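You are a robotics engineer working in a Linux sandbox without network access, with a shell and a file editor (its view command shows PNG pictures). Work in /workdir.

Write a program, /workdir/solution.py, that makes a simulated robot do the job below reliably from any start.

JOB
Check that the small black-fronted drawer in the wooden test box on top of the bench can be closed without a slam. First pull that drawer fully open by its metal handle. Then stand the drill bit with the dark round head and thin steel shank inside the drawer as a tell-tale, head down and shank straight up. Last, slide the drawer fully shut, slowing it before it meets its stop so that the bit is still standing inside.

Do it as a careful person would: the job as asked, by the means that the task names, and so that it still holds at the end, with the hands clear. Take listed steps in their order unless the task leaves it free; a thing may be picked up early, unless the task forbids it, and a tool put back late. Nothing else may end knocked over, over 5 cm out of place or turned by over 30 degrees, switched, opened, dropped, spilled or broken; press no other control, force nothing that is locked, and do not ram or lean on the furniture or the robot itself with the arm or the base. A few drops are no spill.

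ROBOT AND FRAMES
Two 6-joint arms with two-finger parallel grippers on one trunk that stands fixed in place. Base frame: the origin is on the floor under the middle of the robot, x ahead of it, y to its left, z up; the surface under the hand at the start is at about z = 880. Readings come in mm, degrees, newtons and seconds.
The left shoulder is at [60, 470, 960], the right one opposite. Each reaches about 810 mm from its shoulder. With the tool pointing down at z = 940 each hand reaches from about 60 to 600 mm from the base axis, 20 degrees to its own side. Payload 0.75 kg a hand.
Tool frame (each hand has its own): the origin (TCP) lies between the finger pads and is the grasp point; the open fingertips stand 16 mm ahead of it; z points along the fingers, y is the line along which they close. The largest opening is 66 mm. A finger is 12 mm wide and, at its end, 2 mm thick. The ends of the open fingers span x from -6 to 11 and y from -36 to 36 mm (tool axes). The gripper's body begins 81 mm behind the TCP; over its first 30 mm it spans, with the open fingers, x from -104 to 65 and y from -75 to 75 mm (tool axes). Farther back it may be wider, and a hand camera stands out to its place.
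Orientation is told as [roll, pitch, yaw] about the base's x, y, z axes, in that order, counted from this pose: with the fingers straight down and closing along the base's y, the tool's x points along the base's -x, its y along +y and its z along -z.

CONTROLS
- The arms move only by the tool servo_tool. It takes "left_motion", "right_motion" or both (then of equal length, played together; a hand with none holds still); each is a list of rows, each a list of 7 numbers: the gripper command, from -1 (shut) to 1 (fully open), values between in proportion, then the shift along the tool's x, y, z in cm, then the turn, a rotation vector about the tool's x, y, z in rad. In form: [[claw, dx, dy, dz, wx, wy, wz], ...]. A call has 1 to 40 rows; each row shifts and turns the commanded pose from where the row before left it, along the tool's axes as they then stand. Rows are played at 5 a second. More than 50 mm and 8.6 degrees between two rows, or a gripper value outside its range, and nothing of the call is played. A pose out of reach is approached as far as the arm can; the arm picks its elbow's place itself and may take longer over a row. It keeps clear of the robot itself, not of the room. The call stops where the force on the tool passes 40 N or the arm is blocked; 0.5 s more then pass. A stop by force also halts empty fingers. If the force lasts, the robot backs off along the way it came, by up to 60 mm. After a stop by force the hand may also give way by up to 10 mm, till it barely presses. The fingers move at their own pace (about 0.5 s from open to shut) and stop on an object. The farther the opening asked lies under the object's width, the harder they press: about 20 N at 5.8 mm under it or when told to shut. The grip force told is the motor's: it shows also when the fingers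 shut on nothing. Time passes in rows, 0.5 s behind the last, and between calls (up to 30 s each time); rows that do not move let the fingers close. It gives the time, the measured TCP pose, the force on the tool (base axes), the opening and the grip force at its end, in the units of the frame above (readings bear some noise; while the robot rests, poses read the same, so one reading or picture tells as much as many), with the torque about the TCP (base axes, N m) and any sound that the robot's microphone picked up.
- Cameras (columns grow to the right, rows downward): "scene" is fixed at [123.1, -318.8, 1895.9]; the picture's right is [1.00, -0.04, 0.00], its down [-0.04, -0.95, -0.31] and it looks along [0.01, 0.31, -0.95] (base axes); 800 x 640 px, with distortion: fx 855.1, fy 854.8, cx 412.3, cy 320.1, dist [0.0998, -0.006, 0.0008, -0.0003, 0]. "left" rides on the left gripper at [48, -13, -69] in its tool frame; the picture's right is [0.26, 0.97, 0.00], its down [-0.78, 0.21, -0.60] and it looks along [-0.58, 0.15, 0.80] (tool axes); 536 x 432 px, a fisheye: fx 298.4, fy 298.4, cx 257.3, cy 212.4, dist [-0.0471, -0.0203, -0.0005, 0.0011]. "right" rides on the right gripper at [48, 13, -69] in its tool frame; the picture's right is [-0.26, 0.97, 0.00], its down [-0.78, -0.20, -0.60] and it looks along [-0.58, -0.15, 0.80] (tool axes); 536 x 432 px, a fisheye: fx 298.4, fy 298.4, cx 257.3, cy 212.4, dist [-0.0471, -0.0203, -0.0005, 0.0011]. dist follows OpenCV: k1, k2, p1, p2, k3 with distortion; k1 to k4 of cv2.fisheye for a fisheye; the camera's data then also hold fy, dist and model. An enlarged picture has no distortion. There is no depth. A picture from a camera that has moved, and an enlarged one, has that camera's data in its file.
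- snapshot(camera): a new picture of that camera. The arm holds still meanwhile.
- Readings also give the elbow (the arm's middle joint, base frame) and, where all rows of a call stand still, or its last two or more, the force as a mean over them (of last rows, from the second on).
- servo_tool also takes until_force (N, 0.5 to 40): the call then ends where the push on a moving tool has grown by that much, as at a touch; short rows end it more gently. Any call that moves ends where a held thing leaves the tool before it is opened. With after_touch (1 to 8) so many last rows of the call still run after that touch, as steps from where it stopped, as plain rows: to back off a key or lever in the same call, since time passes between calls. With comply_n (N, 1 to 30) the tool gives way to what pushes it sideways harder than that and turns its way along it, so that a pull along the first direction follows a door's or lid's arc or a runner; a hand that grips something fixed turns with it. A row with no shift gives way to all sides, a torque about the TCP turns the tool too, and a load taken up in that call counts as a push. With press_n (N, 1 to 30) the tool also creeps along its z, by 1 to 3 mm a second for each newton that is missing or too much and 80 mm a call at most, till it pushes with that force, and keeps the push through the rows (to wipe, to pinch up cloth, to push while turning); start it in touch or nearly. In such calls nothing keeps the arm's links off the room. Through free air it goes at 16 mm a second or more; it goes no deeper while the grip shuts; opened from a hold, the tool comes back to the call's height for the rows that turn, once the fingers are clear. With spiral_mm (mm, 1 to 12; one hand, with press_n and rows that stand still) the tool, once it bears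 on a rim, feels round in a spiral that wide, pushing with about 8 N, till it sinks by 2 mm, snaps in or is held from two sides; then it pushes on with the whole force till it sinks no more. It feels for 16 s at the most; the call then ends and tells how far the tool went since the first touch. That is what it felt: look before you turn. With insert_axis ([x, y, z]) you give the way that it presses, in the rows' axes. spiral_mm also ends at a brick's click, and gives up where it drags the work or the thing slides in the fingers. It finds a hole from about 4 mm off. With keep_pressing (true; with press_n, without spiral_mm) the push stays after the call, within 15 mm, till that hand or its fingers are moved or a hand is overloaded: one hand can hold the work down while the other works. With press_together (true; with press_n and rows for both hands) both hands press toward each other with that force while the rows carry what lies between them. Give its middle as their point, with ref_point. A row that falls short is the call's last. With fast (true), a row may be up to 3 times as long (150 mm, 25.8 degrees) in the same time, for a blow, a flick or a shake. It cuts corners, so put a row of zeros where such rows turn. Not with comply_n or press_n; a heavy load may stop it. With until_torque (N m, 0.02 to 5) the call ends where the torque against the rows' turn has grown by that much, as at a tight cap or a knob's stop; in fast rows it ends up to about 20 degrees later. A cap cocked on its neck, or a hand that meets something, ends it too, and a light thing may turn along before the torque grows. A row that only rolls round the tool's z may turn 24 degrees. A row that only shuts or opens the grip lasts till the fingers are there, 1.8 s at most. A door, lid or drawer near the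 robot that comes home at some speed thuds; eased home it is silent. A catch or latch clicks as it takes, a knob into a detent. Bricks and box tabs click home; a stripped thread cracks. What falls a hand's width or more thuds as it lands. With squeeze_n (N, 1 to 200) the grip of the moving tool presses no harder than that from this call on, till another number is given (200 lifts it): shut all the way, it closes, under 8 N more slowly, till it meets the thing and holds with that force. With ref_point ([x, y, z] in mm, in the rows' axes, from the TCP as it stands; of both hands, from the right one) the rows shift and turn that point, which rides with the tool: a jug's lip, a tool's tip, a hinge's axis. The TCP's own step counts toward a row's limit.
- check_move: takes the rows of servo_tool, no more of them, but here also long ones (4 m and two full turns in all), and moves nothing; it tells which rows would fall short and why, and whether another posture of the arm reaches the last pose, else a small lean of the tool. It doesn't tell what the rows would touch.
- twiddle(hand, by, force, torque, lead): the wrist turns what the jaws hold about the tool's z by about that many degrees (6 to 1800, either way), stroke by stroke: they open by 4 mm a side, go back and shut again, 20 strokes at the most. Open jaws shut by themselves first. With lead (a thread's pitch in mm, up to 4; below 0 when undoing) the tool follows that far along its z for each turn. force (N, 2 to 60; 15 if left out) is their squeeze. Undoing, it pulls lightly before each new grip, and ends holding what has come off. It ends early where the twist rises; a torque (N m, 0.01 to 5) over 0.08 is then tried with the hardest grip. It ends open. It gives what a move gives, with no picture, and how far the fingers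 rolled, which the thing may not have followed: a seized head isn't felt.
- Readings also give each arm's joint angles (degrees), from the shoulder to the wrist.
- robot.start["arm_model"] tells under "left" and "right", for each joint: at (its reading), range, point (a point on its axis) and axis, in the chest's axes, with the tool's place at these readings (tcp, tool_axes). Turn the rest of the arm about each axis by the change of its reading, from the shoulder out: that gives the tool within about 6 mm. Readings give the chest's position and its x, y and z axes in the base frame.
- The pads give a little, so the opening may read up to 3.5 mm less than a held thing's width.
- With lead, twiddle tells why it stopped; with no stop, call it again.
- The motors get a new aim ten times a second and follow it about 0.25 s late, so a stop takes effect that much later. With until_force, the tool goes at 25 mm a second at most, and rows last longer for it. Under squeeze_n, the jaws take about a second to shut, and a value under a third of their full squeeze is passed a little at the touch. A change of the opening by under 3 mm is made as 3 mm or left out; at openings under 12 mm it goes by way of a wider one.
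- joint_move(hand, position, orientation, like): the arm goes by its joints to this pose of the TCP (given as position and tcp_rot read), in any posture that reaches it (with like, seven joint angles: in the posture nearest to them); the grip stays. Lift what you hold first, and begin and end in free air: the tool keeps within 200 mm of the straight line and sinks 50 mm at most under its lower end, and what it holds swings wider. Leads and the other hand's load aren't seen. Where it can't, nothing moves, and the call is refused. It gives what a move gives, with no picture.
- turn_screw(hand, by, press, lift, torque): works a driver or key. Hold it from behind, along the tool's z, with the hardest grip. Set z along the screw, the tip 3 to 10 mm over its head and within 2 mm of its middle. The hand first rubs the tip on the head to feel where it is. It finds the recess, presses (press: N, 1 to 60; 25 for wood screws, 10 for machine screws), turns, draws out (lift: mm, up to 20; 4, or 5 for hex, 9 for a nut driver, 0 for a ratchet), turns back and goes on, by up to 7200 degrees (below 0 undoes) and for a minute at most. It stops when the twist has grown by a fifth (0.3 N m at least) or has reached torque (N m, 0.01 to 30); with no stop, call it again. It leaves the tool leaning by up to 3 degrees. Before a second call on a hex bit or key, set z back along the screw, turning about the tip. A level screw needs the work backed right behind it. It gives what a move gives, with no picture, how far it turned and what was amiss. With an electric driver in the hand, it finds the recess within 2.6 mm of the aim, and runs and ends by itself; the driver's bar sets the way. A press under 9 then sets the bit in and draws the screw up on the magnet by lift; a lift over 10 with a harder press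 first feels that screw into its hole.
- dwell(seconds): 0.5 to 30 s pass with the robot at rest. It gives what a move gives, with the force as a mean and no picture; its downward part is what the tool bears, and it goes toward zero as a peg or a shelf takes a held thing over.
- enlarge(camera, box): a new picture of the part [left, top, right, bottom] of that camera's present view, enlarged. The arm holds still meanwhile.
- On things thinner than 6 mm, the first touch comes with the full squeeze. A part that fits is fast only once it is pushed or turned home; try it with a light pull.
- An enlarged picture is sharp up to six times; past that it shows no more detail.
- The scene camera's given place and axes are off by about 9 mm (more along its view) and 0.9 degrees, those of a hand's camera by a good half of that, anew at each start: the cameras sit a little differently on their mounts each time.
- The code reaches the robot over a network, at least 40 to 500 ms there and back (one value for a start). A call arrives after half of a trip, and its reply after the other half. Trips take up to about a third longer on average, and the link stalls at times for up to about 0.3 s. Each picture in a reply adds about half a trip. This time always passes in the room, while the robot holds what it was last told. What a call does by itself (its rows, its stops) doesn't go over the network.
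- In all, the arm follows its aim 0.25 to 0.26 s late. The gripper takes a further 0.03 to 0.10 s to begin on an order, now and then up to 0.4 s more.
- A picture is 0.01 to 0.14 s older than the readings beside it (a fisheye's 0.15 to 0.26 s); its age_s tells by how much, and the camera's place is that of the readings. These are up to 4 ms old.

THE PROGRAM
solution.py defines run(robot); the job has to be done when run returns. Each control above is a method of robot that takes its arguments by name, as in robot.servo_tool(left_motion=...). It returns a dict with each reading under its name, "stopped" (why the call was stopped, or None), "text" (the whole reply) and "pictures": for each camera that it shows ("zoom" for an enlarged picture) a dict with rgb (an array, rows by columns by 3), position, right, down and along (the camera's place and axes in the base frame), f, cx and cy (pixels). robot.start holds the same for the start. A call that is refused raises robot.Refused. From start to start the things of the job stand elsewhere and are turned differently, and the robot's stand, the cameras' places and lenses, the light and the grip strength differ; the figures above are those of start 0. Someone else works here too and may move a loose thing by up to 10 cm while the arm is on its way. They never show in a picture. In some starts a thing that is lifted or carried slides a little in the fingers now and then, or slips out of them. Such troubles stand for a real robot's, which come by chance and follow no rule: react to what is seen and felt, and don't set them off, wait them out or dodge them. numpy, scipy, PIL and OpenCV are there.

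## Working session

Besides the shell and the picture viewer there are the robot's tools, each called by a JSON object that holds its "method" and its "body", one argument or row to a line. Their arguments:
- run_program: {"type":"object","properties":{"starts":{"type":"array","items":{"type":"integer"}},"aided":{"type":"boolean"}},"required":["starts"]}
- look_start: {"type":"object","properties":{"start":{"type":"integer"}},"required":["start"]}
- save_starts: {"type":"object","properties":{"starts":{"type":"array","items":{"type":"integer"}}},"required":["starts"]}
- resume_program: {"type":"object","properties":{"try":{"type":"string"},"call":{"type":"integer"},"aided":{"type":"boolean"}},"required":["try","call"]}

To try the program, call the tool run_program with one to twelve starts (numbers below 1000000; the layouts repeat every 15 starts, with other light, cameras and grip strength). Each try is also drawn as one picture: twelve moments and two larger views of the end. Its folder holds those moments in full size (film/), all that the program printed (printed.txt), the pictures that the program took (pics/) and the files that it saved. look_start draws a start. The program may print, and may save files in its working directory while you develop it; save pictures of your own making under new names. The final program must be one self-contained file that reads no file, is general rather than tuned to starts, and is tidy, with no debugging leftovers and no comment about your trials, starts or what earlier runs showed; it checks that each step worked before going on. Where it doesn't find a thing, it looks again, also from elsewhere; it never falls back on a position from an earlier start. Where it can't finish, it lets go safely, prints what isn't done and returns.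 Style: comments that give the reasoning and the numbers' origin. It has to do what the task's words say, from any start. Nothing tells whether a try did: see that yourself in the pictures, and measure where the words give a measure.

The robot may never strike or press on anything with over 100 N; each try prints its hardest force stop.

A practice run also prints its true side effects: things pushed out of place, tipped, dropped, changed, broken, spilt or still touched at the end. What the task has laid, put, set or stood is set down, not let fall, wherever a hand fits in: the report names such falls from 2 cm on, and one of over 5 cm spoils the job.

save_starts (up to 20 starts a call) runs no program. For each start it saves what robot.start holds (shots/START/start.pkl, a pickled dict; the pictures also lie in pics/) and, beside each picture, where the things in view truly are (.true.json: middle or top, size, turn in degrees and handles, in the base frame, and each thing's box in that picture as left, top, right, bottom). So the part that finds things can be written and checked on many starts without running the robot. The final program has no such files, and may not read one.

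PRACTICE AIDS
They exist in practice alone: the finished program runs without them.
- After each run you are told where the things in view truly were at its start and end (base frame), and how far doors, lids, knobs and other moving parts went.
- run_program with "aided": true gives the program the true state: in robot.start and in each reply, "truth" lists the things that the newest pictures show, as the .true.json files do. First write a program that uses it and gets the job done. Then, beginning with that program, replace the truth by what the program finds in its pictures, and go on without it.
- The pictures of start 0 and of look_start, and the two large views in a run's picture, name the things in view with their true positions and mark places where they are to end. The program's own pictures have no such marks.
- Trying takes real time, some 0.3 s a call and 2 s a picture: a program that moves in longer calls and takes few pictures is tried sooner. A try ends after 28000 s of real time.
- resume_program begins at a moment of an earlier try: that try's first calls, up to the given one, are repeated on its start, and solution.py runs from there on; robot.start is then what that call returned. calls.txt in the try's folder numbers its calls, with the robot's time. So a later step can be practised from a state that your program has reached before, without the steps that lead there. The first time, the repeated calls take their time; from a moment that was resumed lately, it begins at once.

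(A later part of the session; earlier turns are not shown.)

```bash
cd /workdir && cat dev/build.sh && wc -l src/* && cat src/00_doc.py src/20_arm.py
```

```text
#!/bin/bash
cd /workdir
if [ "$1" = final ]; then cat src/*.py > solution.py; else cat src/*.py dev/harness.py > solution.py; [ -n "$1" ] && echo "DROP = $1" >> solution.py; fi
python3 -m py_compile solution.py && wc -l solution.py
    8 src/00_doc.py
  447 src/10_vision.py
  232 src/20_arm.py
  125 src/30_drawer.py
  300 src/40_carrier.py
  241 src/50_job.py
 1353 total
"""Opens the test box's drawer, stands the drill bit in it, and eases the drawer shut.

The left hand works the drawer, the right one carries the bit; a bit that has fallen over is stood up again by the
hand that reaches it. The arms' readings are off by millimetres and degrees that change with the posture, so every
grasp is aimed by the hand's own camera from ever closer: the outline of the drawer's front or of the bit is fitted
to the edges in the picture. Stops and floors are felt by how far the soft arm falls behind its aim. Each step is
checked, and is done anew if it has not worked.
"""
# ---------------------------------------------------------------------------- the arms
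class Trouble(Exception):
    """A step did not work."""


class Stopped(Trouble):
    """The robot ended a move by itself."""


def persist(step, recover, tries):
    """Does a step, and after a trouble recovers and does it anew."""
    for attempt in range(1, tries + 1):
        try:
            if attempt > 1:
                recover()
            return step()
        except Trouble as trouble:
            if attempt == tries:
                raise
            print(f"Trying again: {trouble}.")


SHOULDERS = {"left": np.array([60, 470, 960.0]), "right": np.array([60, -470, 960.0])}
TOOL_DOWN = np.diag([-1.0, 1.0, -1.0])
WRIST_BACK = 200                 # from the TCP to the wrist's middle
STRETCH = 582                    # upper arm and forearm measure 606 together; the elbow must stay a little bent


def leaning(heading, tilt, side=0):
    """Tool axes with the fingers tilted from straight down toward a heading; they close level unless leant aside."""
    turns = [turn(np.multiply.outer(*pair)) for pair in ((heading, Z), (side, X), (tilt, -Y))]
    return turns[0] @ turns[1] @ turns[2] @ TOOL_DOWN


def camera_pose(picture):
    return np.array(picture["position"], float), np.array([picture[k] for k in ("right", "down", "along")], float).T


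class Arm:
    """One arm with its camera. aim is the commanded pose; place and axes are where the soft joints got to."""

    def __init__(self, robot, name):
        self.robot, self.name, self.shoulder = robot, name, SHOULDERS[name]
        self.skew = np.eye(3)           # how the tool truly stands to its reading
        self.thuds = 0                  # heard during this arm's moves
        self.bumped = False             # whether it was ever stopped by force
        self.posture = list(robot.start[name + "_joint angles"])
        self.read(robot.start)
        self.aim, self.aim_axes, self.asked_gap = self.place, self.axes, OPEN_GAP
        picture = robot.start["pictures"][name]
        eye, axes = camera_pose(picture)
        self.told_mount = self.mount = ((eye - self.place) @ self.axes, self.axes.T @ axes)
        self.mount_share, self.lightest = 0, picture["rgb"]
        self.calibrate(picture)

    def read(self, reply):
        self.place = np.array(reply[self.name + "_position"], float)
        rotation = Rotation.from_euler("xyz", reply[self.name + "_tcp_rot"], degrees=True)
        self.axes = rotation.as_matrix() @ TOOL_DOWN @ self.skew
        self.gap, self.force = reply[self.name + "_finger_gap"], norm(reply[self.name + "_contact_force"])
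        self.thuds += "heard: thud" in reply["text"]
        self.bumped |= "force" in (reply.get("stopped") or "")

    def calibrate(self, picture):
        """Finds how the camera truly sits, from its view of the open fingers.

        The black fingers stay put while the room changes behind them, so the lightest of all pictures shows them best.
        """
        self.lightest = np.maximum(self.lightest, picture["rgb"])
        eye, axes = self.told_mount
        fingers = find_fingers(View(dict(picture, rgb=self.lightest), eye, axes))
        if fingers.share() > max(0.6, self.mount_share):
            self.mount, self.mount_share = ((eye - fingers.place) @ fingers.axes, fingers.axes.T @ axes), fingers.share()

    def look(self):
        picture = self.robot.snapshot(camera=self.name)["pictures"][self.name]
        if self.mount_share < 0.95 and self.gap > OPEN_GAP - 1:
            self.calibrate(picture)
        # The camera's told pose gives the tool's at the very moment of the picture.
        eye, axes = camera_pose(picture)
        axes = Rotation.from_matrix(axes @ self.told_mount[1].T).as_matrix()
        self.place, self.axes = eye - axes @ self.told_mount[0], axes @ self.skew
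        view = View(picture, self.place + self.axes @ self.mount[0], self.axes @ self.mount[1])
        view.hide_fingers(self.place, self.axes, self.gap)
        return view

    def true_up(self, fit, axes):
        """Corrects the wrist's readings by a seen thing whose true axes are known; gives where that thing then is."""
        correction = axes @ fit.axes.T
        change = self.axes.T @ correction @ self.axes
        self.skew, self.axes, self.aim_axes = self.skew @ change, self.axes @ change, self.aim_axes @ change
        return self.place + correction @ (fit.place - self.place)

    def go(self, place=None, axes=None, gap=None, speed=140, via=()):
        """Moves the aim in straight lines (speed in mm/s), by way of the poses via, and waits till the arm has followed."""
        place = self.aim if place is None else np.array(place, float)
        axes = self.aim_axes if axes is None else axes
        self.asked_gap = self.asked_gap if gap is None else gap
        claw = 2 * self.asked_gap / OPEN_GAP - 1
        if norm(turn_of(self.aim_axes.T @ axes)) > 115:
            # The shorter way round may lead over the end of the wrist's roll, so a long turn goes by its middle.
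            middle = (self.aim + place) / 2
            via = via or [(middle, leaning(heading_of(middle - self.shoulder), 15))]
        poses, rows = [(self.aim, self.aim_axes), *via, (place, axes)], []
        for (start, start_axes), (end, end_axes) in zip(poses, poses[1:]):
            shift = self.skew @ start_axes.T @ (end - start)
            spin = self.skew @ turn_of(start_axes.T @ end_axes)
            count = int(np.ceil(max(5 * norm(shift) / speed, norm(spin) / 6, 1)))       # 5 rows a second
            rows += [[claw, *(shift / count / 10 @ turn(spin * i / count)), *np.radians(spin / count)] for i in range(count)]
        rows.append([claw] + [0] * 6)
        self.aim, self.aim_axes = place, axes
        for i in range(0, len(rows), 40):
            reply = self.robot.servo_tool(**{self.name + "_motion": np.array(rows[i:i + 40], float).tolist()})
            self.read(reply)
            if reply["stopped"] or "out of reach" in reply["text"]:
                self.aim, self.aim_axes = self.place, self.axes         # the robot goes on from where it got to
                break
        if reply["stopped"]:
            raise Stopped(reply["stopped"])

    def fold_to(self, place, axes):
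        """Goes by the joints, which also works from a straight elbow or a wrist that is turned to its end."""
        rotation = Rotation.from_matrix(axes @ self.skew.T @ TOOL_DOWN).as_euler("xyz", degrees=True)
        reply = self.robot.joint_move(hand=self.name, position=place, orientation=rotation.tolist(), like=self.posture)
        self.read(reply)
        self.aim, self.aim_axes = self.place, self.axes
        if reply["stopped"]:
            raise Stopped(reply["stopped"])

    def lower_to(self, place, axes, gap=None, speed=70):
        """For a move downward: the joints' friction leaves the hand some 7 mm over its aim."""
        self.go(place - 7 * Z, axes, gap, speed)

    def bring(self, place, axes=None, speed=40, within=3.0):
        """Brings the hand itself to the place: the aim leads it by as much as it trails now.

        Only for moves that go on the way of the last one, since a joint that turns round first sticks.
        """
        for _ in range(3):
            self.go(self.aim + place - self.place, axes, speed=speed)
            miss = norm(place - self.place)
            if miss < within:
                break
            if miss > 9:        # more than friction ever leaves
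                raise Trouble(f"something is in the {self.name} hand's way")

    def lag(self, way):
        return (self.aim - self.place) @ way

    def feel(self, way, limit, speed=10):
        """Creeps on along a way that the hand is moving already, till it meets something; tells whether it did.

        The force reading is mostly friction, but the arm is a spring of about 1.5 N/mm: a hand that falls
        6 mm further behind its aim than it was presses with some 9 N. That push is then taken back.
        """
        lags = [self.lag(way)] * 2
        for _ in range(int(limit / 2.5)):
            try:
                self.go(self.aim + 2.5 * way, speed=speed)
            except Stopped:
                return True
            push = self.lag(way) - np.median(lags)
            # Where the arm is stiffer, the reading nears the robot's own limit of 40 N sooner.
            if push > 6 or (push > 3.5 and self.force > 29):
                self.go(self.aim - push * way, speed=15)
                return True
            lags.append(self.lag(way))
        return False

    def withdraw(self, distance):
        """Backs off along the fingers; the aim rises first, as the shoulder sticks for about 15 mm."""
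        self.go(self.aim + max(0, 8 - self.lag(Z)) * Z, speed=40)
        self.go(self.aim - distance * self.aim_axes[:, 2], speed=50)


# ---------------------------------------------------------------------------- room for the hand
DOUBT = 8       # by so much the fixed things may stand aside of where the arm's readings put them


def box_points(low, high):
    points = grid(*[np.linspace(a, b, int((b - a) / 16) + 2) for a, b in zip(low, high)])
    return points[((points == low) | (points == high)).sum(axis=1) >= 2]


def hand_points(gap, eye):
    """Points on the edges of the fingers, their rail, the motor, the camera and the wrist (tool axes)."""
    boxes = [((-32, -75, -104), (30, 75, -81)), ((-110, -22, -150), (-55, 22, -98)),
             (eye + (-6, -9, -19), eye + (16, 9, 3)), ((-25, -30, -225), (25, 30, -104))]
    return np.vstack([finger_points(gap, -1), finger_points(gap, 1)] + [box_points(*box) for box in boxes])


# What stands fixed on the bench, as boxes in the shut drawer's frame.
MACHINES = [((44, -130, -68), (345, 130, 66)),          # test box
            ((40, -262, -68), (140, -138, 115)),        # runner tester
            ((18, -215, 15), (40, -185, 45)),           # its knob
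            ((29, -207, -35), (40, -193, -21)),         # its button
            ((-10, -565, -68), (270, -375, -38)),       # foot of the press
            ((72, -530, -38), (230, -435, 450)),        # its ram, head and lever
            ((-30, -680, -68), (80, -580, 62)),         # heater
            ((-135, 236, -68), (400, 256, 600))]        # partition


def drawer_boxes(out):
    """Handle and front of the drawer and the near and side walls of its tray, when it stands out so far."""
    boxes = [((-5, -50, -5), (FRONT_X, 50, 5)), ((FRONT_X, -FRONT_Y, -FRONT_Z), (50, FRONT_Y, FRONT_Z)),
             ((50, -WALL_Y, -38), (WALL_X, WALL_Y, WALL_Z)),
             ((50, WALL_Y, -38), (310, WALL_Y + 7, WALL_Z)), ((50, -WALL_Y - 7, -38), (310, -WALL_Y, WALL_Z))]
    return [(low - out * X, high - out * X) for low, high in np.array(boxes, float)]


def forearm_points(tcps, axes, shoulder):
    """Seen from above the arm runs straight from wrist to shoulder; these points lie on its flank toward the bench."""
    wrists = tcps - WRIST_BACK * axes[..., 2]
    ways = unit((shoulder - wrists) * (X + Y))
    flanks = wrists + 30 * np.sign(shoulder[1]) * np.cross(ways, Z)
    return flanks[:, None] + np.arange(0, 300, 20)[:, None] * ways[:, None]


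def clearance(points, boxes):
    """The least distance to the boxes for each set of points."""
    least = np.full(len(points), np.inf)
    for low, high in boxes:
        beyond = np.maximum(low - points, points - high) - DOUBT * (X + Y)
        least = np.minimum(least, (norm(np.maximum(beyond, 0)) + np.minimum(beyond.max(axis=-1), 0)).min(axis=1))
    return least


def reach_left(tcps, axes, shoulder):
    """How much further the arm could stretch."""
    return STRETCH - norm(tcps - WRIST_BACK * axes[..., 2] - shoulder)
```

```bash
cd /workdir && cat src/40_carrier.py
```

```text
# ---------------------------------------------------------------------------- handling the bit
BIT_PINCH, BIT_GAP = np.array([2, 0, 7.0]), 32
# The lower the shank is pinched, the further it can slide before it is lost. At 36 mm the fingertips
# are still 10 mm over the head; at 52 mm the hand has more room over the tray's walls.
PINCH_HEIGHTS = (36, 44, 52)
LYING_HEIGHT = 46                         # on a lying bit, a finger that leans over the head must still miss it
TILTS = np.arange(12, 51, 2.0)
MOST_ROLL = 120                           # of the wrist's 175 degrees either way; leaning the hand takes up the rest
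MOST_ASKEW = 26                           # let go so far askew, the bit rocks onto its head: it tips from 33 degrees on
LOW, HIGH = 28 - HANDLE_Z, WALL_Z + 38    # the carried bit's foot clears what lies on the bench, and the tray's wall

# A way to hold the bit, whose foot is at a point of the drawer's frame, at a height on its shank.
Grip = namedtuple("Grip", "rating foot heading tilt height room side", defaults=(0,))
# Where a hand sets a fallen bit right: the spot to stand it on, the hand's heading and greatest tilt there, the spot
# where it has room to lie (pinched 10 mm over the ground), and how far the empty hand may back off before it rises.
Ground = namedtuple("Ground", "stand heading tilt lay back")
# Beside the drawer's way and 43 mm from the bench's edge the hand can lie level, as its camera hangs before that edge.
BENCH = Ground(np.array([-85, -190, -HANDLE_Z]), 20, 98, np.array([-70, -215, 10 - HANDLE_Z]), 70)
# Along the tray's middle the hand fits between the walls, with its camera 20 mm over the floor.
TRAY = Ground(np.array([-10, 0, FLOOR_Z]), 0, 62, np.array([-65, 0, 10 + FLOOR_Z]), 10)


def cost_of(askew):
    """A bit set down up to 10 degrees askew hardly rocks; more is worth much room."""
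    return 0.6 * abs(askew) + 10 * max(abs(askew) - 10, 0)


class Carrier:
    """An arm as it picks the bit up from its ground, carries it and sets it down."""

    def __init__(self, arm, drawer, ground):
        self.arm, self.drawer, self.ground = arm, drawer, ground
        self.mirror = -np.sign(arm.shoulder[1])         # headings and spots are written for the right arm
        self.points = hand_points(BIT_GAP, arm.told_mount[0])
        self.origin = None      # the shut drawer's handle; each arm's readings are off in their own way
        self.held = None        # the bit in the hand's axes, while it is held
        self.picked = None      # the grip with which it was picked up
        self.pivot = None       # the point of the hand's at which its shank is pinched
        self.was_lying = False  # whether it lay when it was picked up
        self.letdowns = []      # where a closer look did not show the bit
        self.failed_spots = []  # where it could not be set down

    def to_base(self, points):
        return np.asarray(points, float) @ self.drawer.frame.T + self.origin

    def to_drawer(self, points):
        return (points - self.origin) @ self.drawer.frame

    def axes(self, heading, tilt, side=0):
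        return self.drawer.frame @ leaning(heading, tilt, side)

    # ------------------------------------------------------------------------ seeing the bit from near
    def credit(self, bit):
        """Counts against a find that a closer look has failed to bear out."""
        return merit(bit) - 0.2 * sum(norm(bit.place - place) < 25 for place in self.letdowns)

    def see_bit(self, bit, radius):
        """Finds the bit again near where it was."""
        view = self.arm.look()
        spots = spots_near(view, bit.place, radius)
        if lies(bit):
            bits = [fit_lying(view, spot, heading_of(bit.axis) + np.array([-15, 0, 15])) for spot in spots]
        else:
            bits = [fit_standing(view, spot, bit.axis) for spot in spots]
        best = best_near(bits, bit, radius)
        if likeness(best) > 0.85:
            return best
        if self.ground is TRAY and radius < 20:
            return bit          # on the last stretch the tray's wall may hide the head
        self.letdowns.append(bit.place)
        raise Trouble("the bit is not where it was seen")

    def see_from_two_sides(self, find):
        views = []
        for aside in (35, -35):
            heading = self.outward(self.to_drawer(find.place)) + aside
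            self.hover(find._replace(axis=Z), Grip(0, None, heading, 25, PINCH_HEIGHTS[0], 0))
            views.append(self.arm.look())
        return how_it_rests(views, find)

    # ------------------------------------------------------------------------ choosing the grip
    def outward(self, points):
        """The heading from the shoulder to points of the drawer's frame."""
        return heading_of(points - self.to_drawer(self.arm.shoulder))

    def rate_poses(self, tcps, axes, out):
        """High for an arm that is far from everything, with the elbow bent. Also gives the room itself."""
        shoulder = self.to_drawer(self.arm.shoulder)
        points = np.hstack([self.points @ np.swapaxes(axes, 1, 2) + tcps[:, None], forearm_points(tcps, axes, shoulder)])
        room = clearance(points, MACHINES + drawer_boxes(out))
        strain = np.maximum(16 - reach_left(tcps, axes, shoulder), 0)
        return np.minimum.reduce([room, 6 + room / 3, 11 + room / 12]) - strain ** 2 / 60, room     # more counts ever less

    def upright_grips(self, feet, headings, height, out):
        """For each tilt the best grip of the upright bit among the feet and headings."""
        foot, heading = np.repeat(feet, len(headings), axis=0), self.mirror * np.tile(headings, len(feet))
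        best = []
        for tilt in TILTS:
            axes = leaning(heading, tilt)
            rating, room = self.rate_poses(foot + height * Z - axes @ BIT_PINCH, axes, out)
            rating -= np.abs(heading - self.outward(foot)) / 40 + abs(tilt - 26) / 8
            i = np.argmax(rating)
            best.append(Grip(rating[i], foot[i], heading[i], tilt, height, room[i]))
        return best

    def places_in_tray(self, height):
        spots = grid(np.arange(-98, -49, 8), self.mirror * np.arange(-44, 17, 10), [FLOOR_Z])
        spots = np.array([spot for spot in spots if all(norm(spot - failed) > 20 for failed in self.failed_spots)])
        return self.upright_grips(spots, np.arange(40, 91, 10.0), height, TRAVEL)

    def grip_for_standing(self, bit):
        """A low grip that leaves the hand much room both here and in the tray."""
        foot = np.append(self.to_drawer(bit.place)[:2], self.ground.stand[2])

        def rating(pair):
            low, high = sorted(grip.rating for grip in pair)
            return low + high / 2 - cost_of(pair[0].tilt - pair[1].tilt) - pair[0].height / 4

        pairs = []
        for height in PINCH_HEIGHTS:
            picks = self.upright_grips(foot[None], np.arange(-60, 91, 5.0), height, self.drawer.out)
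            pairs += itertools.product(picks, self.places_in_tray(height))
        return max(pairs, key=rating)[0]

    def grip_for_lying(self, bit, detour=9):
        """A grip across the shank. Only one with the head on the camera's side, and not tilted too far toward it, lets
        the hand stand the bit up; any other means laying it down once more, and so is rated lower by detour.
        """
        head, axis = self.to_drawer(bit.place), bit.axis @ self.drawer.frame
        flip, tilt, side = grid([0, 180], np.arange(-15, 36, 5), np.arange(-20, 21, 10)).T
        roll = wrap(heading_of(axis) + flip - self.outward(head))
        heading = self.outward(head) + roll
        axes = leaning(heading, tilt, side)
        tcps = head + (LYING_HEIGHT - FOOT) * axis - axes @ BIT_PINCH
        way_in = [self.rate_poses(tcps - back * axes[..., 2], axes, self.drawer.out) for back in (0, 55, 110)]
        rating, room = np.min(way_in, axis=0)
        askew = 90 + LYING_SLOPE + tilt - self.ground.tilt
        rating -= np.abs(side) / 5 + np.abs(tilt) / 10 + detour * ((flip > 0) | (askew > MOST_ASKEW - 4))
        rating[(np.abs(roll) > MOST_ROLL) | ((flip > 0) & (tilt < 0))] = -np.inf
        i = np.argmax(rating)
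        return Grip(rating[i], head - FOOT * axis, heading[i], tilt[i], LYING_HEIGHT, room[i], side[i])

    def choose_grip(self, bit, doubt):
        grip = self.grip_for_lying(bit) if lies(bit) else self.grip_for_standing(bit)
        if grip.room < -doubt:
            self.letdowns.append(bit.place)
            raise Trouble("there is no room for the hand at the bit")
        return grip

    # ------------------------------------------------------------------------ picking the bit up
    def bit_pose(self, bit, grip, back):
        axes = self.axes(grip.heading, grip.tilt, grip.side)
        # Coming in a little from below keeps the head well inside the picture.
        return bit.place + (grip.height - FOOT) * bit.axis - axes @ (BIT_PINCH + back * (Z - X / 8)), axes

    def hover(self, bit, grip):
        """Brings the hand before a bit that was seen from afar, as near as it has room."""
        places, axes = map(np.array, zip(*[self.bit_pose(bit, grip, back) for back in range(110, 220, 15)]))
        room = self.rate_poses(self.to_drawer(places), self.drawer.frame.T @ axes, self.drawer.out)[1]
        if room.max() < -DOUBT:
            self.letdowns.append(bit.place)
            raise Trouble("there is no room for the hand before the bit")
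        i = np.argmax(np.minimum(room, 8))
        self.arm.go(places[i], axes[i])

    def pick(self, bit):
        arm = self.arm
        # A find from afar may be 40 mm off, one from near 14 mm; but after a bump no narrow grip is risked again.
        self.hover(bit, self.choose_grip(bit, 40))
        bit = self.see_bit(bit, 55)
        grip = self.choose_grip(bit, DOUBT if arm.bumped else 14)
        # If someone moves the bit meanwhile, the hand must not follow it sideways with the fingers beside it.
        for back, radius in ((55, 24), (30 if lies(bit) else 22, 12)):
            arm.lower_to(*self.bit_pose(bit, grip, back), gap=BIT_GAP, speed=25 + back)
            bit = self.see_bit(bit, radius)
        place, axes = self.bit_pose(bit, grip, 0)
        if lies(bit):       # the fingertips have to go right down to the ground
            arm.bring(place + 10 * Z, axes, speed=30)
            arm.feel(-Z, 25)
        else:
            arm.bring(place, axes, speed=30)
            bit = self.see_bit(bit, 9)._replace(axis=bit.axis)
            if norm(self.bit_pose(bit, grip, 0)[0] - arm.place) > 3.5:
                arm.bring(*self.bit_pose(bit, grip, 0), speed=20)
        self.held = Bit((bit.place - arm.place) @ arm.axes, bit.axis @ arm.axes)
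        self.picked, self.pivot, self.was_lying = grip, None, lies(bit)
        arm.go(gap=0)
        self.check_bit()
        if not lies(bit):
            self.origin = self.origin + (self.foot()[2] - grip.foot[2]) * Z     # the best measure of heights so far
        arm.go(arm.aim + 40 * Z, speed=20)
        self.check_bit()

    def holds_bit(self):
        return self.arm.asked_gap == 0 and 4 < self.arm.gap < 13        # the 10 mm shank reads 6 to 9

    def check_bit(self):
        """Makes sure that the bit is in the fingers, and sees how it sits there now.

        The fingers hide much of the shank, but that runs from the head to where it is pinched.
        """
        arm = self.arm
        view = arm.look()
        if not self.holds_bit():
            raise Trouble("the bit is not in the fingers")
        # It can only slide and turn in the plane between the pads.
        heads = self.held.place + grid(np.arange(-24, 33, 2), [0], np.arange(-24, 41, 2))
        spots = [arm.place + arm.axes @ self.held.place] + dark_spots(view, heads @ arm.axes.T + arm.place, 1)
        best = max((fit_head(view, spot, arm.axes @ self.held.axis) for spot in spots), key=likeness)
        head = (best.place - arm.place) @ arm.axes
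        if best.head < 0.6 or abs(head[1]) > 8 or norm(head - self.held.place) > 55:
            # It is before something as dark, or behind the tray's wall.
            head = self.held.place
        if self.pivot is None:
            self.pivot = head + (self.picked.height - FOOT) * self.held.axis
        self.held = Bit(head, unit(self.pivot - head))

    def held_tilt(self):
        """The hand's tilt at which the held bit is upright."""
        return np.degrees(np.arctan2(-self.held.axis[0], -self.held.axis[2]))

    def held_height(self):
        """How far from its foot the bit is pinched now."""
        return norm(self.pivot - self.held.place) + FOOT

    def foot(self):
        """Where the held bit's foot is, in the drawer's frame."""
        return self.to_drawer(self.arm.place + self.arm.axes @ (self.held.place - FOOT * self.held.axis))

    # ------------------------------------------------------------------------ carrying it and setting it down
    def carrying_pose(self, foot, grip):
        """The pose that puts the held bit's foot at a point; the hand leans more where the arm would not reach."""
        for tilt in grip.tilt + np.arange(25):
            axes = self.axes(grip.heading, tilt)
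            place = self.to_base(foot) - axes @ (self.held.place - FOOT * self.held.axis)
            if reach_left(place, axes, self.arm.shoulder) > -4:
                break
        return place, axes

    def carry(self, foot, grip, speed, via=()):
        self.arm.go(*self.carrying_pose(foot, grip), speed=speed, via=[self.carrying_pose(point, grip) for point in via])
        self.check_bit()

    def let_go(self):
        self.arm.go(gap=BIT_GAP)
        self.rise()

    def set_down(self, spot, grip):
        """Lowers the bit till it is felt to stand, and lets go."""
        self.carry(spot + np.clip(self.foot()[2] - spot[2], 25, 40) * Z, grip, 40)
        self.carry(spot + 12 * Z, grip, 30)
        touched = self.arm.feel(-Z, 58)
        self.check_bit()
        # The heights that the arm reads are mostly good to 5 mm, so a touch well higher up is the hand's, not
        # the bit's. If that happens at one spot after the other, it is the reading that is off.
        if not touched or self.foot()[2] - spot[2] > min(10 + 6 * len(self.failed_spots), 22):
            self.failed_spots.append(spot)
            raise Trouble("the bit did not come to stand")
        self.let_go()

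    def set_right(self):
        """Stands the held bit on this hand's ground; where the grip does not allow that, lays it for a better one."""
        arm, grip, ground = self.arm, self.picked, self.ground
        # At this height the hand's body passes over the machines and the tray's walls.
        arm.go(self.to_base([*self.to_drawer(arm.aim)[:2], 30]), self.axes(grip.heading, max(grip.tilt, 0)), speed=60)
        arm.go(self.to_base([*ground.lay[:2], 30]), speed=80)
        self.check_bit()
        if 0 < self.held_tilt() < ground.tilt + MOST_ASKEW:
            arm.go(axes=self.axes(ground.heading, 20))
            self.set_down(ground.stand, grip._replace(heading=ground.heading, tilt=min(self.held_tilt() - 4, ground.tilt)))
        else:
            tilt = min(grip.tilt, 15)
            arm.go(axes=self.axes(self.heading_for_laying(tilt), tilt))
            arm.lower_to(self.to_base(ground.lay + 30 * Z), arm.aim_axes)
            arm.feel(-Z, 45)
            self.let_go()

    def heading_for_laying(self, tilt):
        """The hand's heading that leaves most room both to lay the held bit down and to grip it anew."""
        spot = self.ground.lay
        headings = self.outward(spot) + np.arange(-MOST_ROLL, MOST_ROLL + 1, 15)
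        axes = leaning(headings, tilt)
        now = self.rate_poses(spot - axes @ BIT_PINCH, axes, self.drawer.out)[0]
        pointings = heading_of(self.arm.axes @ self.held.axis) + headings - self.picked.heading
        later = [self.grip_for_lying(Bit(self.to_base(spot) - (LYING_HEIGHT - FOOT) * axis, axis), 99).rating
                 for axis in turn(np.outer(pointings, Z)) @ turn(LYING_SLOPE * Y) @ X]
        return headings[np.argmax(np.minimum(now, later))]

    def rise(self):
        """Takes the hand up from where it is, with the bit or without."""
        arm = self.arm
        if self.holds_bit():
            foot = self.foot()
            at_tray = foot[1] > -FRONT_Y and self.drawer.out > 50
            arm.go(arm.aim + max((HIGH if at_tray else LOW + 10) - foot[2], 0) * Z, speed=50)
        elif self.to_drawer(arm.aim)[2] < 110:
            arm.withdraw(self.ground.back)
            arm.go(arm.aim + max(115 - self.to_drawer(arm.aim)[2], 0) * Z, speed=80)
```

```bash
cd /workdir && cat src/30_drawer.py src/50_job.py
```

```text
# ---------------------------------------------------------------------------- working the drawer
# The handle is pinched across its bar from 40 degrees off the upright: one finger goes down between bar and
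# front, and the camera looks on from the left.
HANDLE_AXES = leaning(0, 40) @ turn(90 * Z)
HANDLE_PINCH = np.array([3, 0, 5.0])      # the middle of the pads (tool axes)
HANDLE_GAP = 44                           # leaves 17 mm beside the bar, and 9 mm between fingertip and front


class Drawer:
    """The drawer as one arm sees and works it."""

    def __init__(self, arm):
        self.arm = arm
        self.frame = None       # its axes
        self.shut = None        # where the handle is when it is shut
        self.handle = None      # where the handle is now
        self.in_hand = False    # whether the fingers may be about the handle

    @property
    def out(self):
        """How far the drawer stands out."""
        return 0 if self.shut is None else (self.shut - self.handle) @ self.frame[:, 0]

    def find(self):
        arm = self.arm
        places = grid(np.arange(280, 600, 10), np.arange(-100, 300, 10), BENCH_Z + HANDLE_Z + np.array([-15, 0, 15]))
        for y, heading, tilt in ((140, 0, 52), (200, -15, 42), (100, 15, 45), (60, -15, 52)):
            arm.go([195, y, 1085], leaning(heading, tilt))
            front = find_front(arm.look(), places, np.arange(-24, 25, 8))
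            if front:
                # The wrist's readings are off by up to 6 degrees, so a smaller skew says that the box stands square.
                yaw = turn_of(front.axes)[2]
                self.frame = turn((yaw if abs(yaw) > 8 else 0) * Z)
                self.handle = arm.true_up(front, self.frame)
                return
        raise Trouble("the drawer was not found")

    def see_front(self, doubt):
        front = fit_front(self.arm.look(), self.handle, self.frame, doubt)
        if front:
            self.handle = self.arm.true_up(front, self.frame)
        return front

    def find_again(self):
        """Looks for the front where it should be, then from beside and all along the drawer's way."""
        arm = self.arm
        if self.see_front(25):
            return
        places = self.handle + grid(np.arange(-60, 240, 8), [-15, 0, 15], [-15, 0, 15]) @ self.frame.T
        for shift in ([0, 0, 25], [-20, 30, 0]):
            arm.go(arm.aim + shift)
            front = find_front(arm.look(), places, [turn_of(self.frame)[2]])
            if front:
                self.handle = arm.true_up(front, self.frame)
                return
        raise Trouble("the drawer's front was not seen from near")

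    def handle_pose(self, back):
        axes = self.frame @ HANDLE_AXES
        # From a little below the fingers' line, the bar is seen against the black front.
        return self.handle - axes @ (HANDLE_PINCH + back * Z) - min(back / 4, 10) * Z, axes

    def grip(self):
        """Closes in on the handle and aims anew from a picture at each stop, since the arm's errors change."""
        arm = self.arm
        arm.go(*self.handle_pose(95))
        self.find_again()
        self.in_hand = True
        arm.lower_to(*self.handle_pose(45), gap=HANDLE_GAP)
        self.see_front(8)
        arm.lower_to(*self.handle_pose(20), speed=40)
        self.see_front(4)
        if self.shut is None:
            self.shut = self.handle
        arm.bring(*self.handle_pose(0), speed=30)
        arm.go(gap=0)
        self.check_grip()

    def check_grip(self):
        if not 3.5 < self.arm.gap < 13:         # the 10 mm bar reads 7 to 10 between the soft pads
            raise Trouble("the handle is not in the fingers")
        self.handle = self.arm.place + self.arm.axes @ HANDLE_PINCH

    def slide(self, goal):
        """Slides the held drawer to the stop at which it stands out by goal, ever more slowly."""
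        arm, side = self.arm, self.frame[:, 1]
        sense = 1 if goal else -1
        way, strain = -sense * self.frame[:, 0], arm.lag(side)
        # At 45 mm/s no jolt could tip the bit: with its heavy head that takes about 300 mm/s.
        for short_of, speed in ((160, 45), (115, 45), (70, 45), (30, 30), (10, 12)):
            step = sense * (goal - self.out) - short_of
            if step > 0:
                # Sideways the aim follows where the runners lead the hand.
                arm.go(arm.aim + step * way - (arm.lag(side) - strain) * side, speed=speed)
                self.check_grip()
                if arm.lag(way) > 22:
                    arm.go(arm.aim - 14 * way, speed=20)
                    raise Trouble("the drawer sticks")
        # The joints move in jerks of several times the speed asked, and the stop is heard from about 30 mm/s on.
        for tries_left in (2, 1, 0):
            thuds = arm.thuds
            stopped = arm.feel(way, 45, speed=3)
            self.check_grip()
            if not stopped:
                raise Trouble("the drawer's stop was not felt")
            if arm.thuds == thuds:
                return
            print("The drawer was heard at its stop.")
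            if tries_left:
                arm.go(arm.aim - 32 * way, speed=15)
                arm.go(arm.aim + 14 * way, speed=10)        # takes up the joints' slack again

    def let_go(self):
        if self.in_hand:
            self.arm.go(gap=HANDLE_GAP)
            self.arm.withdraw(85)
            self.in_hand = False

    def check_at(self, goal):
        self.find_again()
        # Pictures of the shut drawer agree to about 1.5 mm; over its whole way the arm's errors change by up to 5 mm.
        if self.out < TRAVEL - 9 if goal else self.out > 3.5:
            raise Trouble(f"the drawer stands out by {self.out:.0f} mm")


# ---------------------------------------------------------------------------- the job
class Job:
    def __init__(self, robot):
        self.left, self.right = Arm(robot, "left"), Arm(robot, "right")
        self.drawer = Drawer(self.left)
        # Only the right arm reaches the bit on the bench, and only the left one comes at the tray from straight above.
        self.carrier, self.helper = Carrier(self.right, self.drawer, BENCH), Carrier(self.left, self.drawer, TRAY)
        self.left_waits = True  # by the handle, rather than over the tray
        self.may_lie = self.was_over_tray = False
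        self.regrips = 0

    # ------------------------------------------------------------------------ getting ready
    def draw_hands_back(self):
        """Brings both hands before the bench's edge, where nothing stands in their way."""
        self.right.fold_to([190, -250, 1090], leaning(0, 15))
        left = self.left
        if left.place[1] > 340:
            # A tall partition may stand between this hand and the box, from about 170 mm before the shoulder
            # on. Turned sideways the hand reaches only 75 mm ahead, so it passes close by the shoulder.
            left.go([115, max(left.place[1] - 130, 340), 1090], leaning(-90, 0))
            left.go([115, 250, 1090], speed=60)

    def take_bearings(self):
        """Shows the front to the right hand, in about the posture in which it will reach into the drawer."""
        carrier, drawer = self.carrier, self.drawer
        carrier.origin = drawer.handle
        self.left.go([170, 250, 1085])
        for place, heading in (([-110, -90, 70], 45), ([-140, -70, 80], 30)):
            self.right.go(carrier.to_base(place), carrier.axes(heading, 30))
            front = fit_front(self.right.look(), drawer.handle, drawer.frame, 35)
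            if front:
                carrier.origin = self.right.true_up(front, drawer.frame)
                return
        raise Trouble("the right camera did not find the drawer")

    # ------------------------------------------------------------------------ the bit on the bench
    def watch_bench(self, x=-150, y=-280, heading=0):
        place, axes = self.carrier.to_base([x, y, 140]), self.carrier.axes(heading, 20)
        self.right.go(place, axes, gap=OPEN_GAP)
        if norm(self.right.place - place) > 40:
            self.right.fold_to(place, axes)

    def find_on_bench(self):
        """Looks from one place after the other till a find is beyond doubt; else the best one counts."""
        carrier = self.carrier
        bench = carrier.to_base(grid(np.arange(-150, 150, 5), np.arange(-650, 50, 5), [FOOT - HANDLE_Z]))
        bits = []
        for lookout in ((-150, -280, 0), (-150, -480, 0), (-130, -230, 35), (-100, -380, -20)):
            self.watch_bench(*lookout)
            bits += bits_on(self.right.look(), bench, self.may_lie)
            best = max((bit for bit in bits if merit(bit) > 1), key=carrier.credit, default=None)
            if best and carrier.credit(best) > (1.15 if lies(best) else 1.25):
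                break
        if not best:
            raise Trouble("the bit was not found")
        return best

    def has_slid(self):
        """Whether the bit had better be gripped anew before it is lifted high; but that is not done over and over."""
        carrier = self.carrier
        slid = carrier.held_height() > max(carrier.picked.height + 8, 50)
        return slid and carrier.foot()[1] < -WALL_Y and self.regrips < 3

    def take_bit(self):
        """Ends with the bit held upright and firmly in the right hand."""
        carrier = self.carrier
        if carrier.holds_bit():
            carrier.check_bit()
        for _ in range(6):
            if not carrier.holds_bit():
                bit = self.find_on_bench()
                carrier.pick(carrier.see_from_two_sides(bit) if self.may_lie else bit)
            if carrier.was_lying:
                carrier.set_right()
            elif self.has_slid():
                self.regrips += 1
                still_there = norm(carrier.foot()[:2] - carrier.picked.foot[:2]) < 20
                grip = carrier.picked if still_there else carrier.picked._replace(foot=BENCH.stand, heading=30)
                carrier.set_down(grip.foot, grip._replace(tilt=carrier.held_tilt()))
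            else:
                return
        raise Trouble("no good grip of the bit was had")

    def carry_beside(self, y, grip):
        """Carries the bit low over the free strip of the bench, to beside the drawer's way."""
        carrier = self.carrier
        foot = carrier.foot()
        if foot[0] > -40:
            carrier.carry([-60, foot[1], LOW], carrier.picked, 80)
        carrier.carry([-60, y, LOW], grip, 80)

    def carry_into_tray(self):
        carrier = self.carrier
        self.take_bit()
        grip = max(carrier.places_in_tray(carrier.held_height()),
                   key=lambda grip: grip.rating - cost_of(grip.tilt - carrier.held_tilt()))
        over_wall = []
        if carrier.foot()[1] < -WALL_Y:
            self.carry_beside(-160, grip)
            if self.has_slid():
                raise Trouble("the bit slid in the fingers")
            # High over the bench a fall would do the most harm, so this stretch is short and has no halt.
            over_wall = [[-60, -150, HIGH], [-60, -70, HIGH]]
        self.was_over_tray = True
        carrier.carry(grip.foot + 45 * Z, grip, 130, via=over_wall)
        carrier.set_down(grip.foot, grip)

    # ------------------------------------------------------------------------ the bit in the tray
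    def find_in_tray(self):
        """Takes the right hand out of the way, and looks down into the tray with the left one."""
        helper = self.helper
        self.carrier.rise()
        self.watch_bench()
        if self.left_waits:
            self.left_waits = False
            self.left.go(self.left.aim + 60 * Z)
        else:
            helper.rise()
        floor = helper.to_base(grid(np.arange(-170, 50, 4), np.arange(-WALL_Y, WALL_Y, 4), [FLOOR_Z + FOOT]))
        views, bits = [], []
        for place, heading, tilt in (([-85, 55, 125], -90, 15), ([-130, 0, 115], -15, 5)):
            self.left.go(helper.to_base(place), helper.axes(heading, tilt), gap=OPEN_GAP)
            views.append(self.left.look())
            bits += [bit for bit in bits_on(views[-1], floor, self.may_lie) if likeness(bit) > 1]
            if not self.may_lie and any(map(stands, bits)):
                return max(bits, key=likeness)
            self.may_lie = True
        return how_it_rests(views, max(bits, key=merit)) if bits else None

    def stands_in_tray(self):
        bit = self.find_in_tray()
        return bit is not None and stands(bit)

    def wait_by_handle(self):
        """Takes the left hand back over the front."""
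        if not self.left_waits:
            place, axes = self.drawer.handle_pose(95)
            self.left.go(place + 70 * Y + 60 * Z, axes)
            self.left.go(place + 70 * Y)
            self.left_waits = True

    def put_bit_in(self):
        carrier, helper = self.carrier, self.helper
        if self.was_over_tray and not carrier.holds_bit() and not helper.holds_bit():
            fallen = self.find_in_tray()
            if fallen:      # even if it has landed on its head, it is taken up and set down properly
                self.watch_bench(y=-480)
                helper.pick(fallen)
        if helper.holds_bit():
            helper.set_right()
        else:
            self.wait_by_handle()
            self.carry_into_tray()
        if not self.stands_in_tray():
            raise Trouble("the bit is not seen standing in the drawer")

    def carriers_at_work(self):
        return [self.carrier] if self.left_waits else [self.carrier, self.helper]

    def after_trouble_with_bit(self):
        self.may_lie = True
        for carrier in self.carriers_at_work():
            carrier.rise()
            carrier.arm.go()        # a fresh reading tells whether it still holds the bit

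    # ------------------------------------------------------------------------ the three steps
    def open_drawer(self):
        for step in (self.draw_hands_back, self.drawer.find, self.take_bearings):
            persist(step, lambda: None, 3)
        persist(self.clear_and_pull, self.drawer.let_go, 4)
        self.helper.origin = self.drawer.shut
        self.left.go(self.left.aim + 70 * Y)

    def bit_beside_way(self, distance):
        """Whether the bit is seen on the bench within that distance of where the drawer's front will pass."""
        carrier = self.carrier
        return not carrier.holds_bit() and carrier.to_drawer(self.find_on_bench().place)[1] > -(FRONT_Y + distance)

    def hold_bit_aside(self):
        self.take_bit()
        self.carry_beside(-195, self.carrier.picked._replace(heading=55))

    def clear_and_pull(self):
        # The hand reaches 75 mm to either side; where the open drawer would crowd it, the bit is picked up first.
        if self.bit_beside_way(75 + 30):
            persist(self.hold_bit_aside, self.after_trouble_with_bit, 8)
        self.move_drawer(TRAVEL)

    def move_drawer(self, goal):
        self.wait_by_handle()
        self.drawer.grip()
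        if goal and self.bit_beside_way(HEAD_RADIUS + 40):
            raise Trouble("the bit may be in the drawer's way")
        self.drawer.slide(goal)
        self.drawer.let_go()
        self.drawer.check_at(goal)

    def stand_bit(self):
        self.right.go()             # it may have held the bit all this while, so its opening is read anew
        try:
            persist(self.put_bit_in, self.after_trouble_with_bit, 10)
        except Trouble:
            if not self.was_over_tray or self.carrier.holds_bit() or self.helper.holds_bit() or not self.stands_in_tray():
                raise
            print("The bit could not be gripped again, but it is seen standing in the drawer.")

    def shut_drawer(self):
        persist(lambda: self.move_drawer(0), self.drawer.let_go, 4)

    def put_bit_away(self):
        """Frees the hands of the bit, if the job has to be given up."""
        if self.carrier.origin is None:
            return
        for carrier in self.carriers_at_work():
            carrier.rise()
            if carrier.holds_bit():
                ground = carrier.ground
                grip = carrier.picked._replace(heading=ground.heading, tilt=np.clip(carrier.held_tilt(), 0, 45))
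                carrier.carry([*ground.stand[:2], max(carrier.foot()[2], LOW)], grip, 60)
                carrier.carry(ground.stand + 25 * Z, grip, 40)
                carrier.arm.feel(-Z, 55)
                carrier.let_go()


def run(robot):
    job = Job(robot)
    steps = {"the drawer is not fully open": job.open_drawer,
             "the bit does not stand in the drawer": job.stand_bit,
             "the drawer is not shut on the bit": job.shut_drawer}
    for number, step in enumerate(steps.values()):
        try:
            step()
        except (Trouble, robot.Refused) as trouble:
            print(f"Giving up: {trouble}. Not done: {'; '.join(list(steps)[number:])}.")
            for let_go in (job.drawer.let_go, job.put_bit_away):
                try:
                    let_go()
                except (Trouble, robot.Refused) as further:
                    print(f"While letting go: {further}.")
            return
    print("The drawer was opened fully and eased shut again with the bit standing in it.")
```

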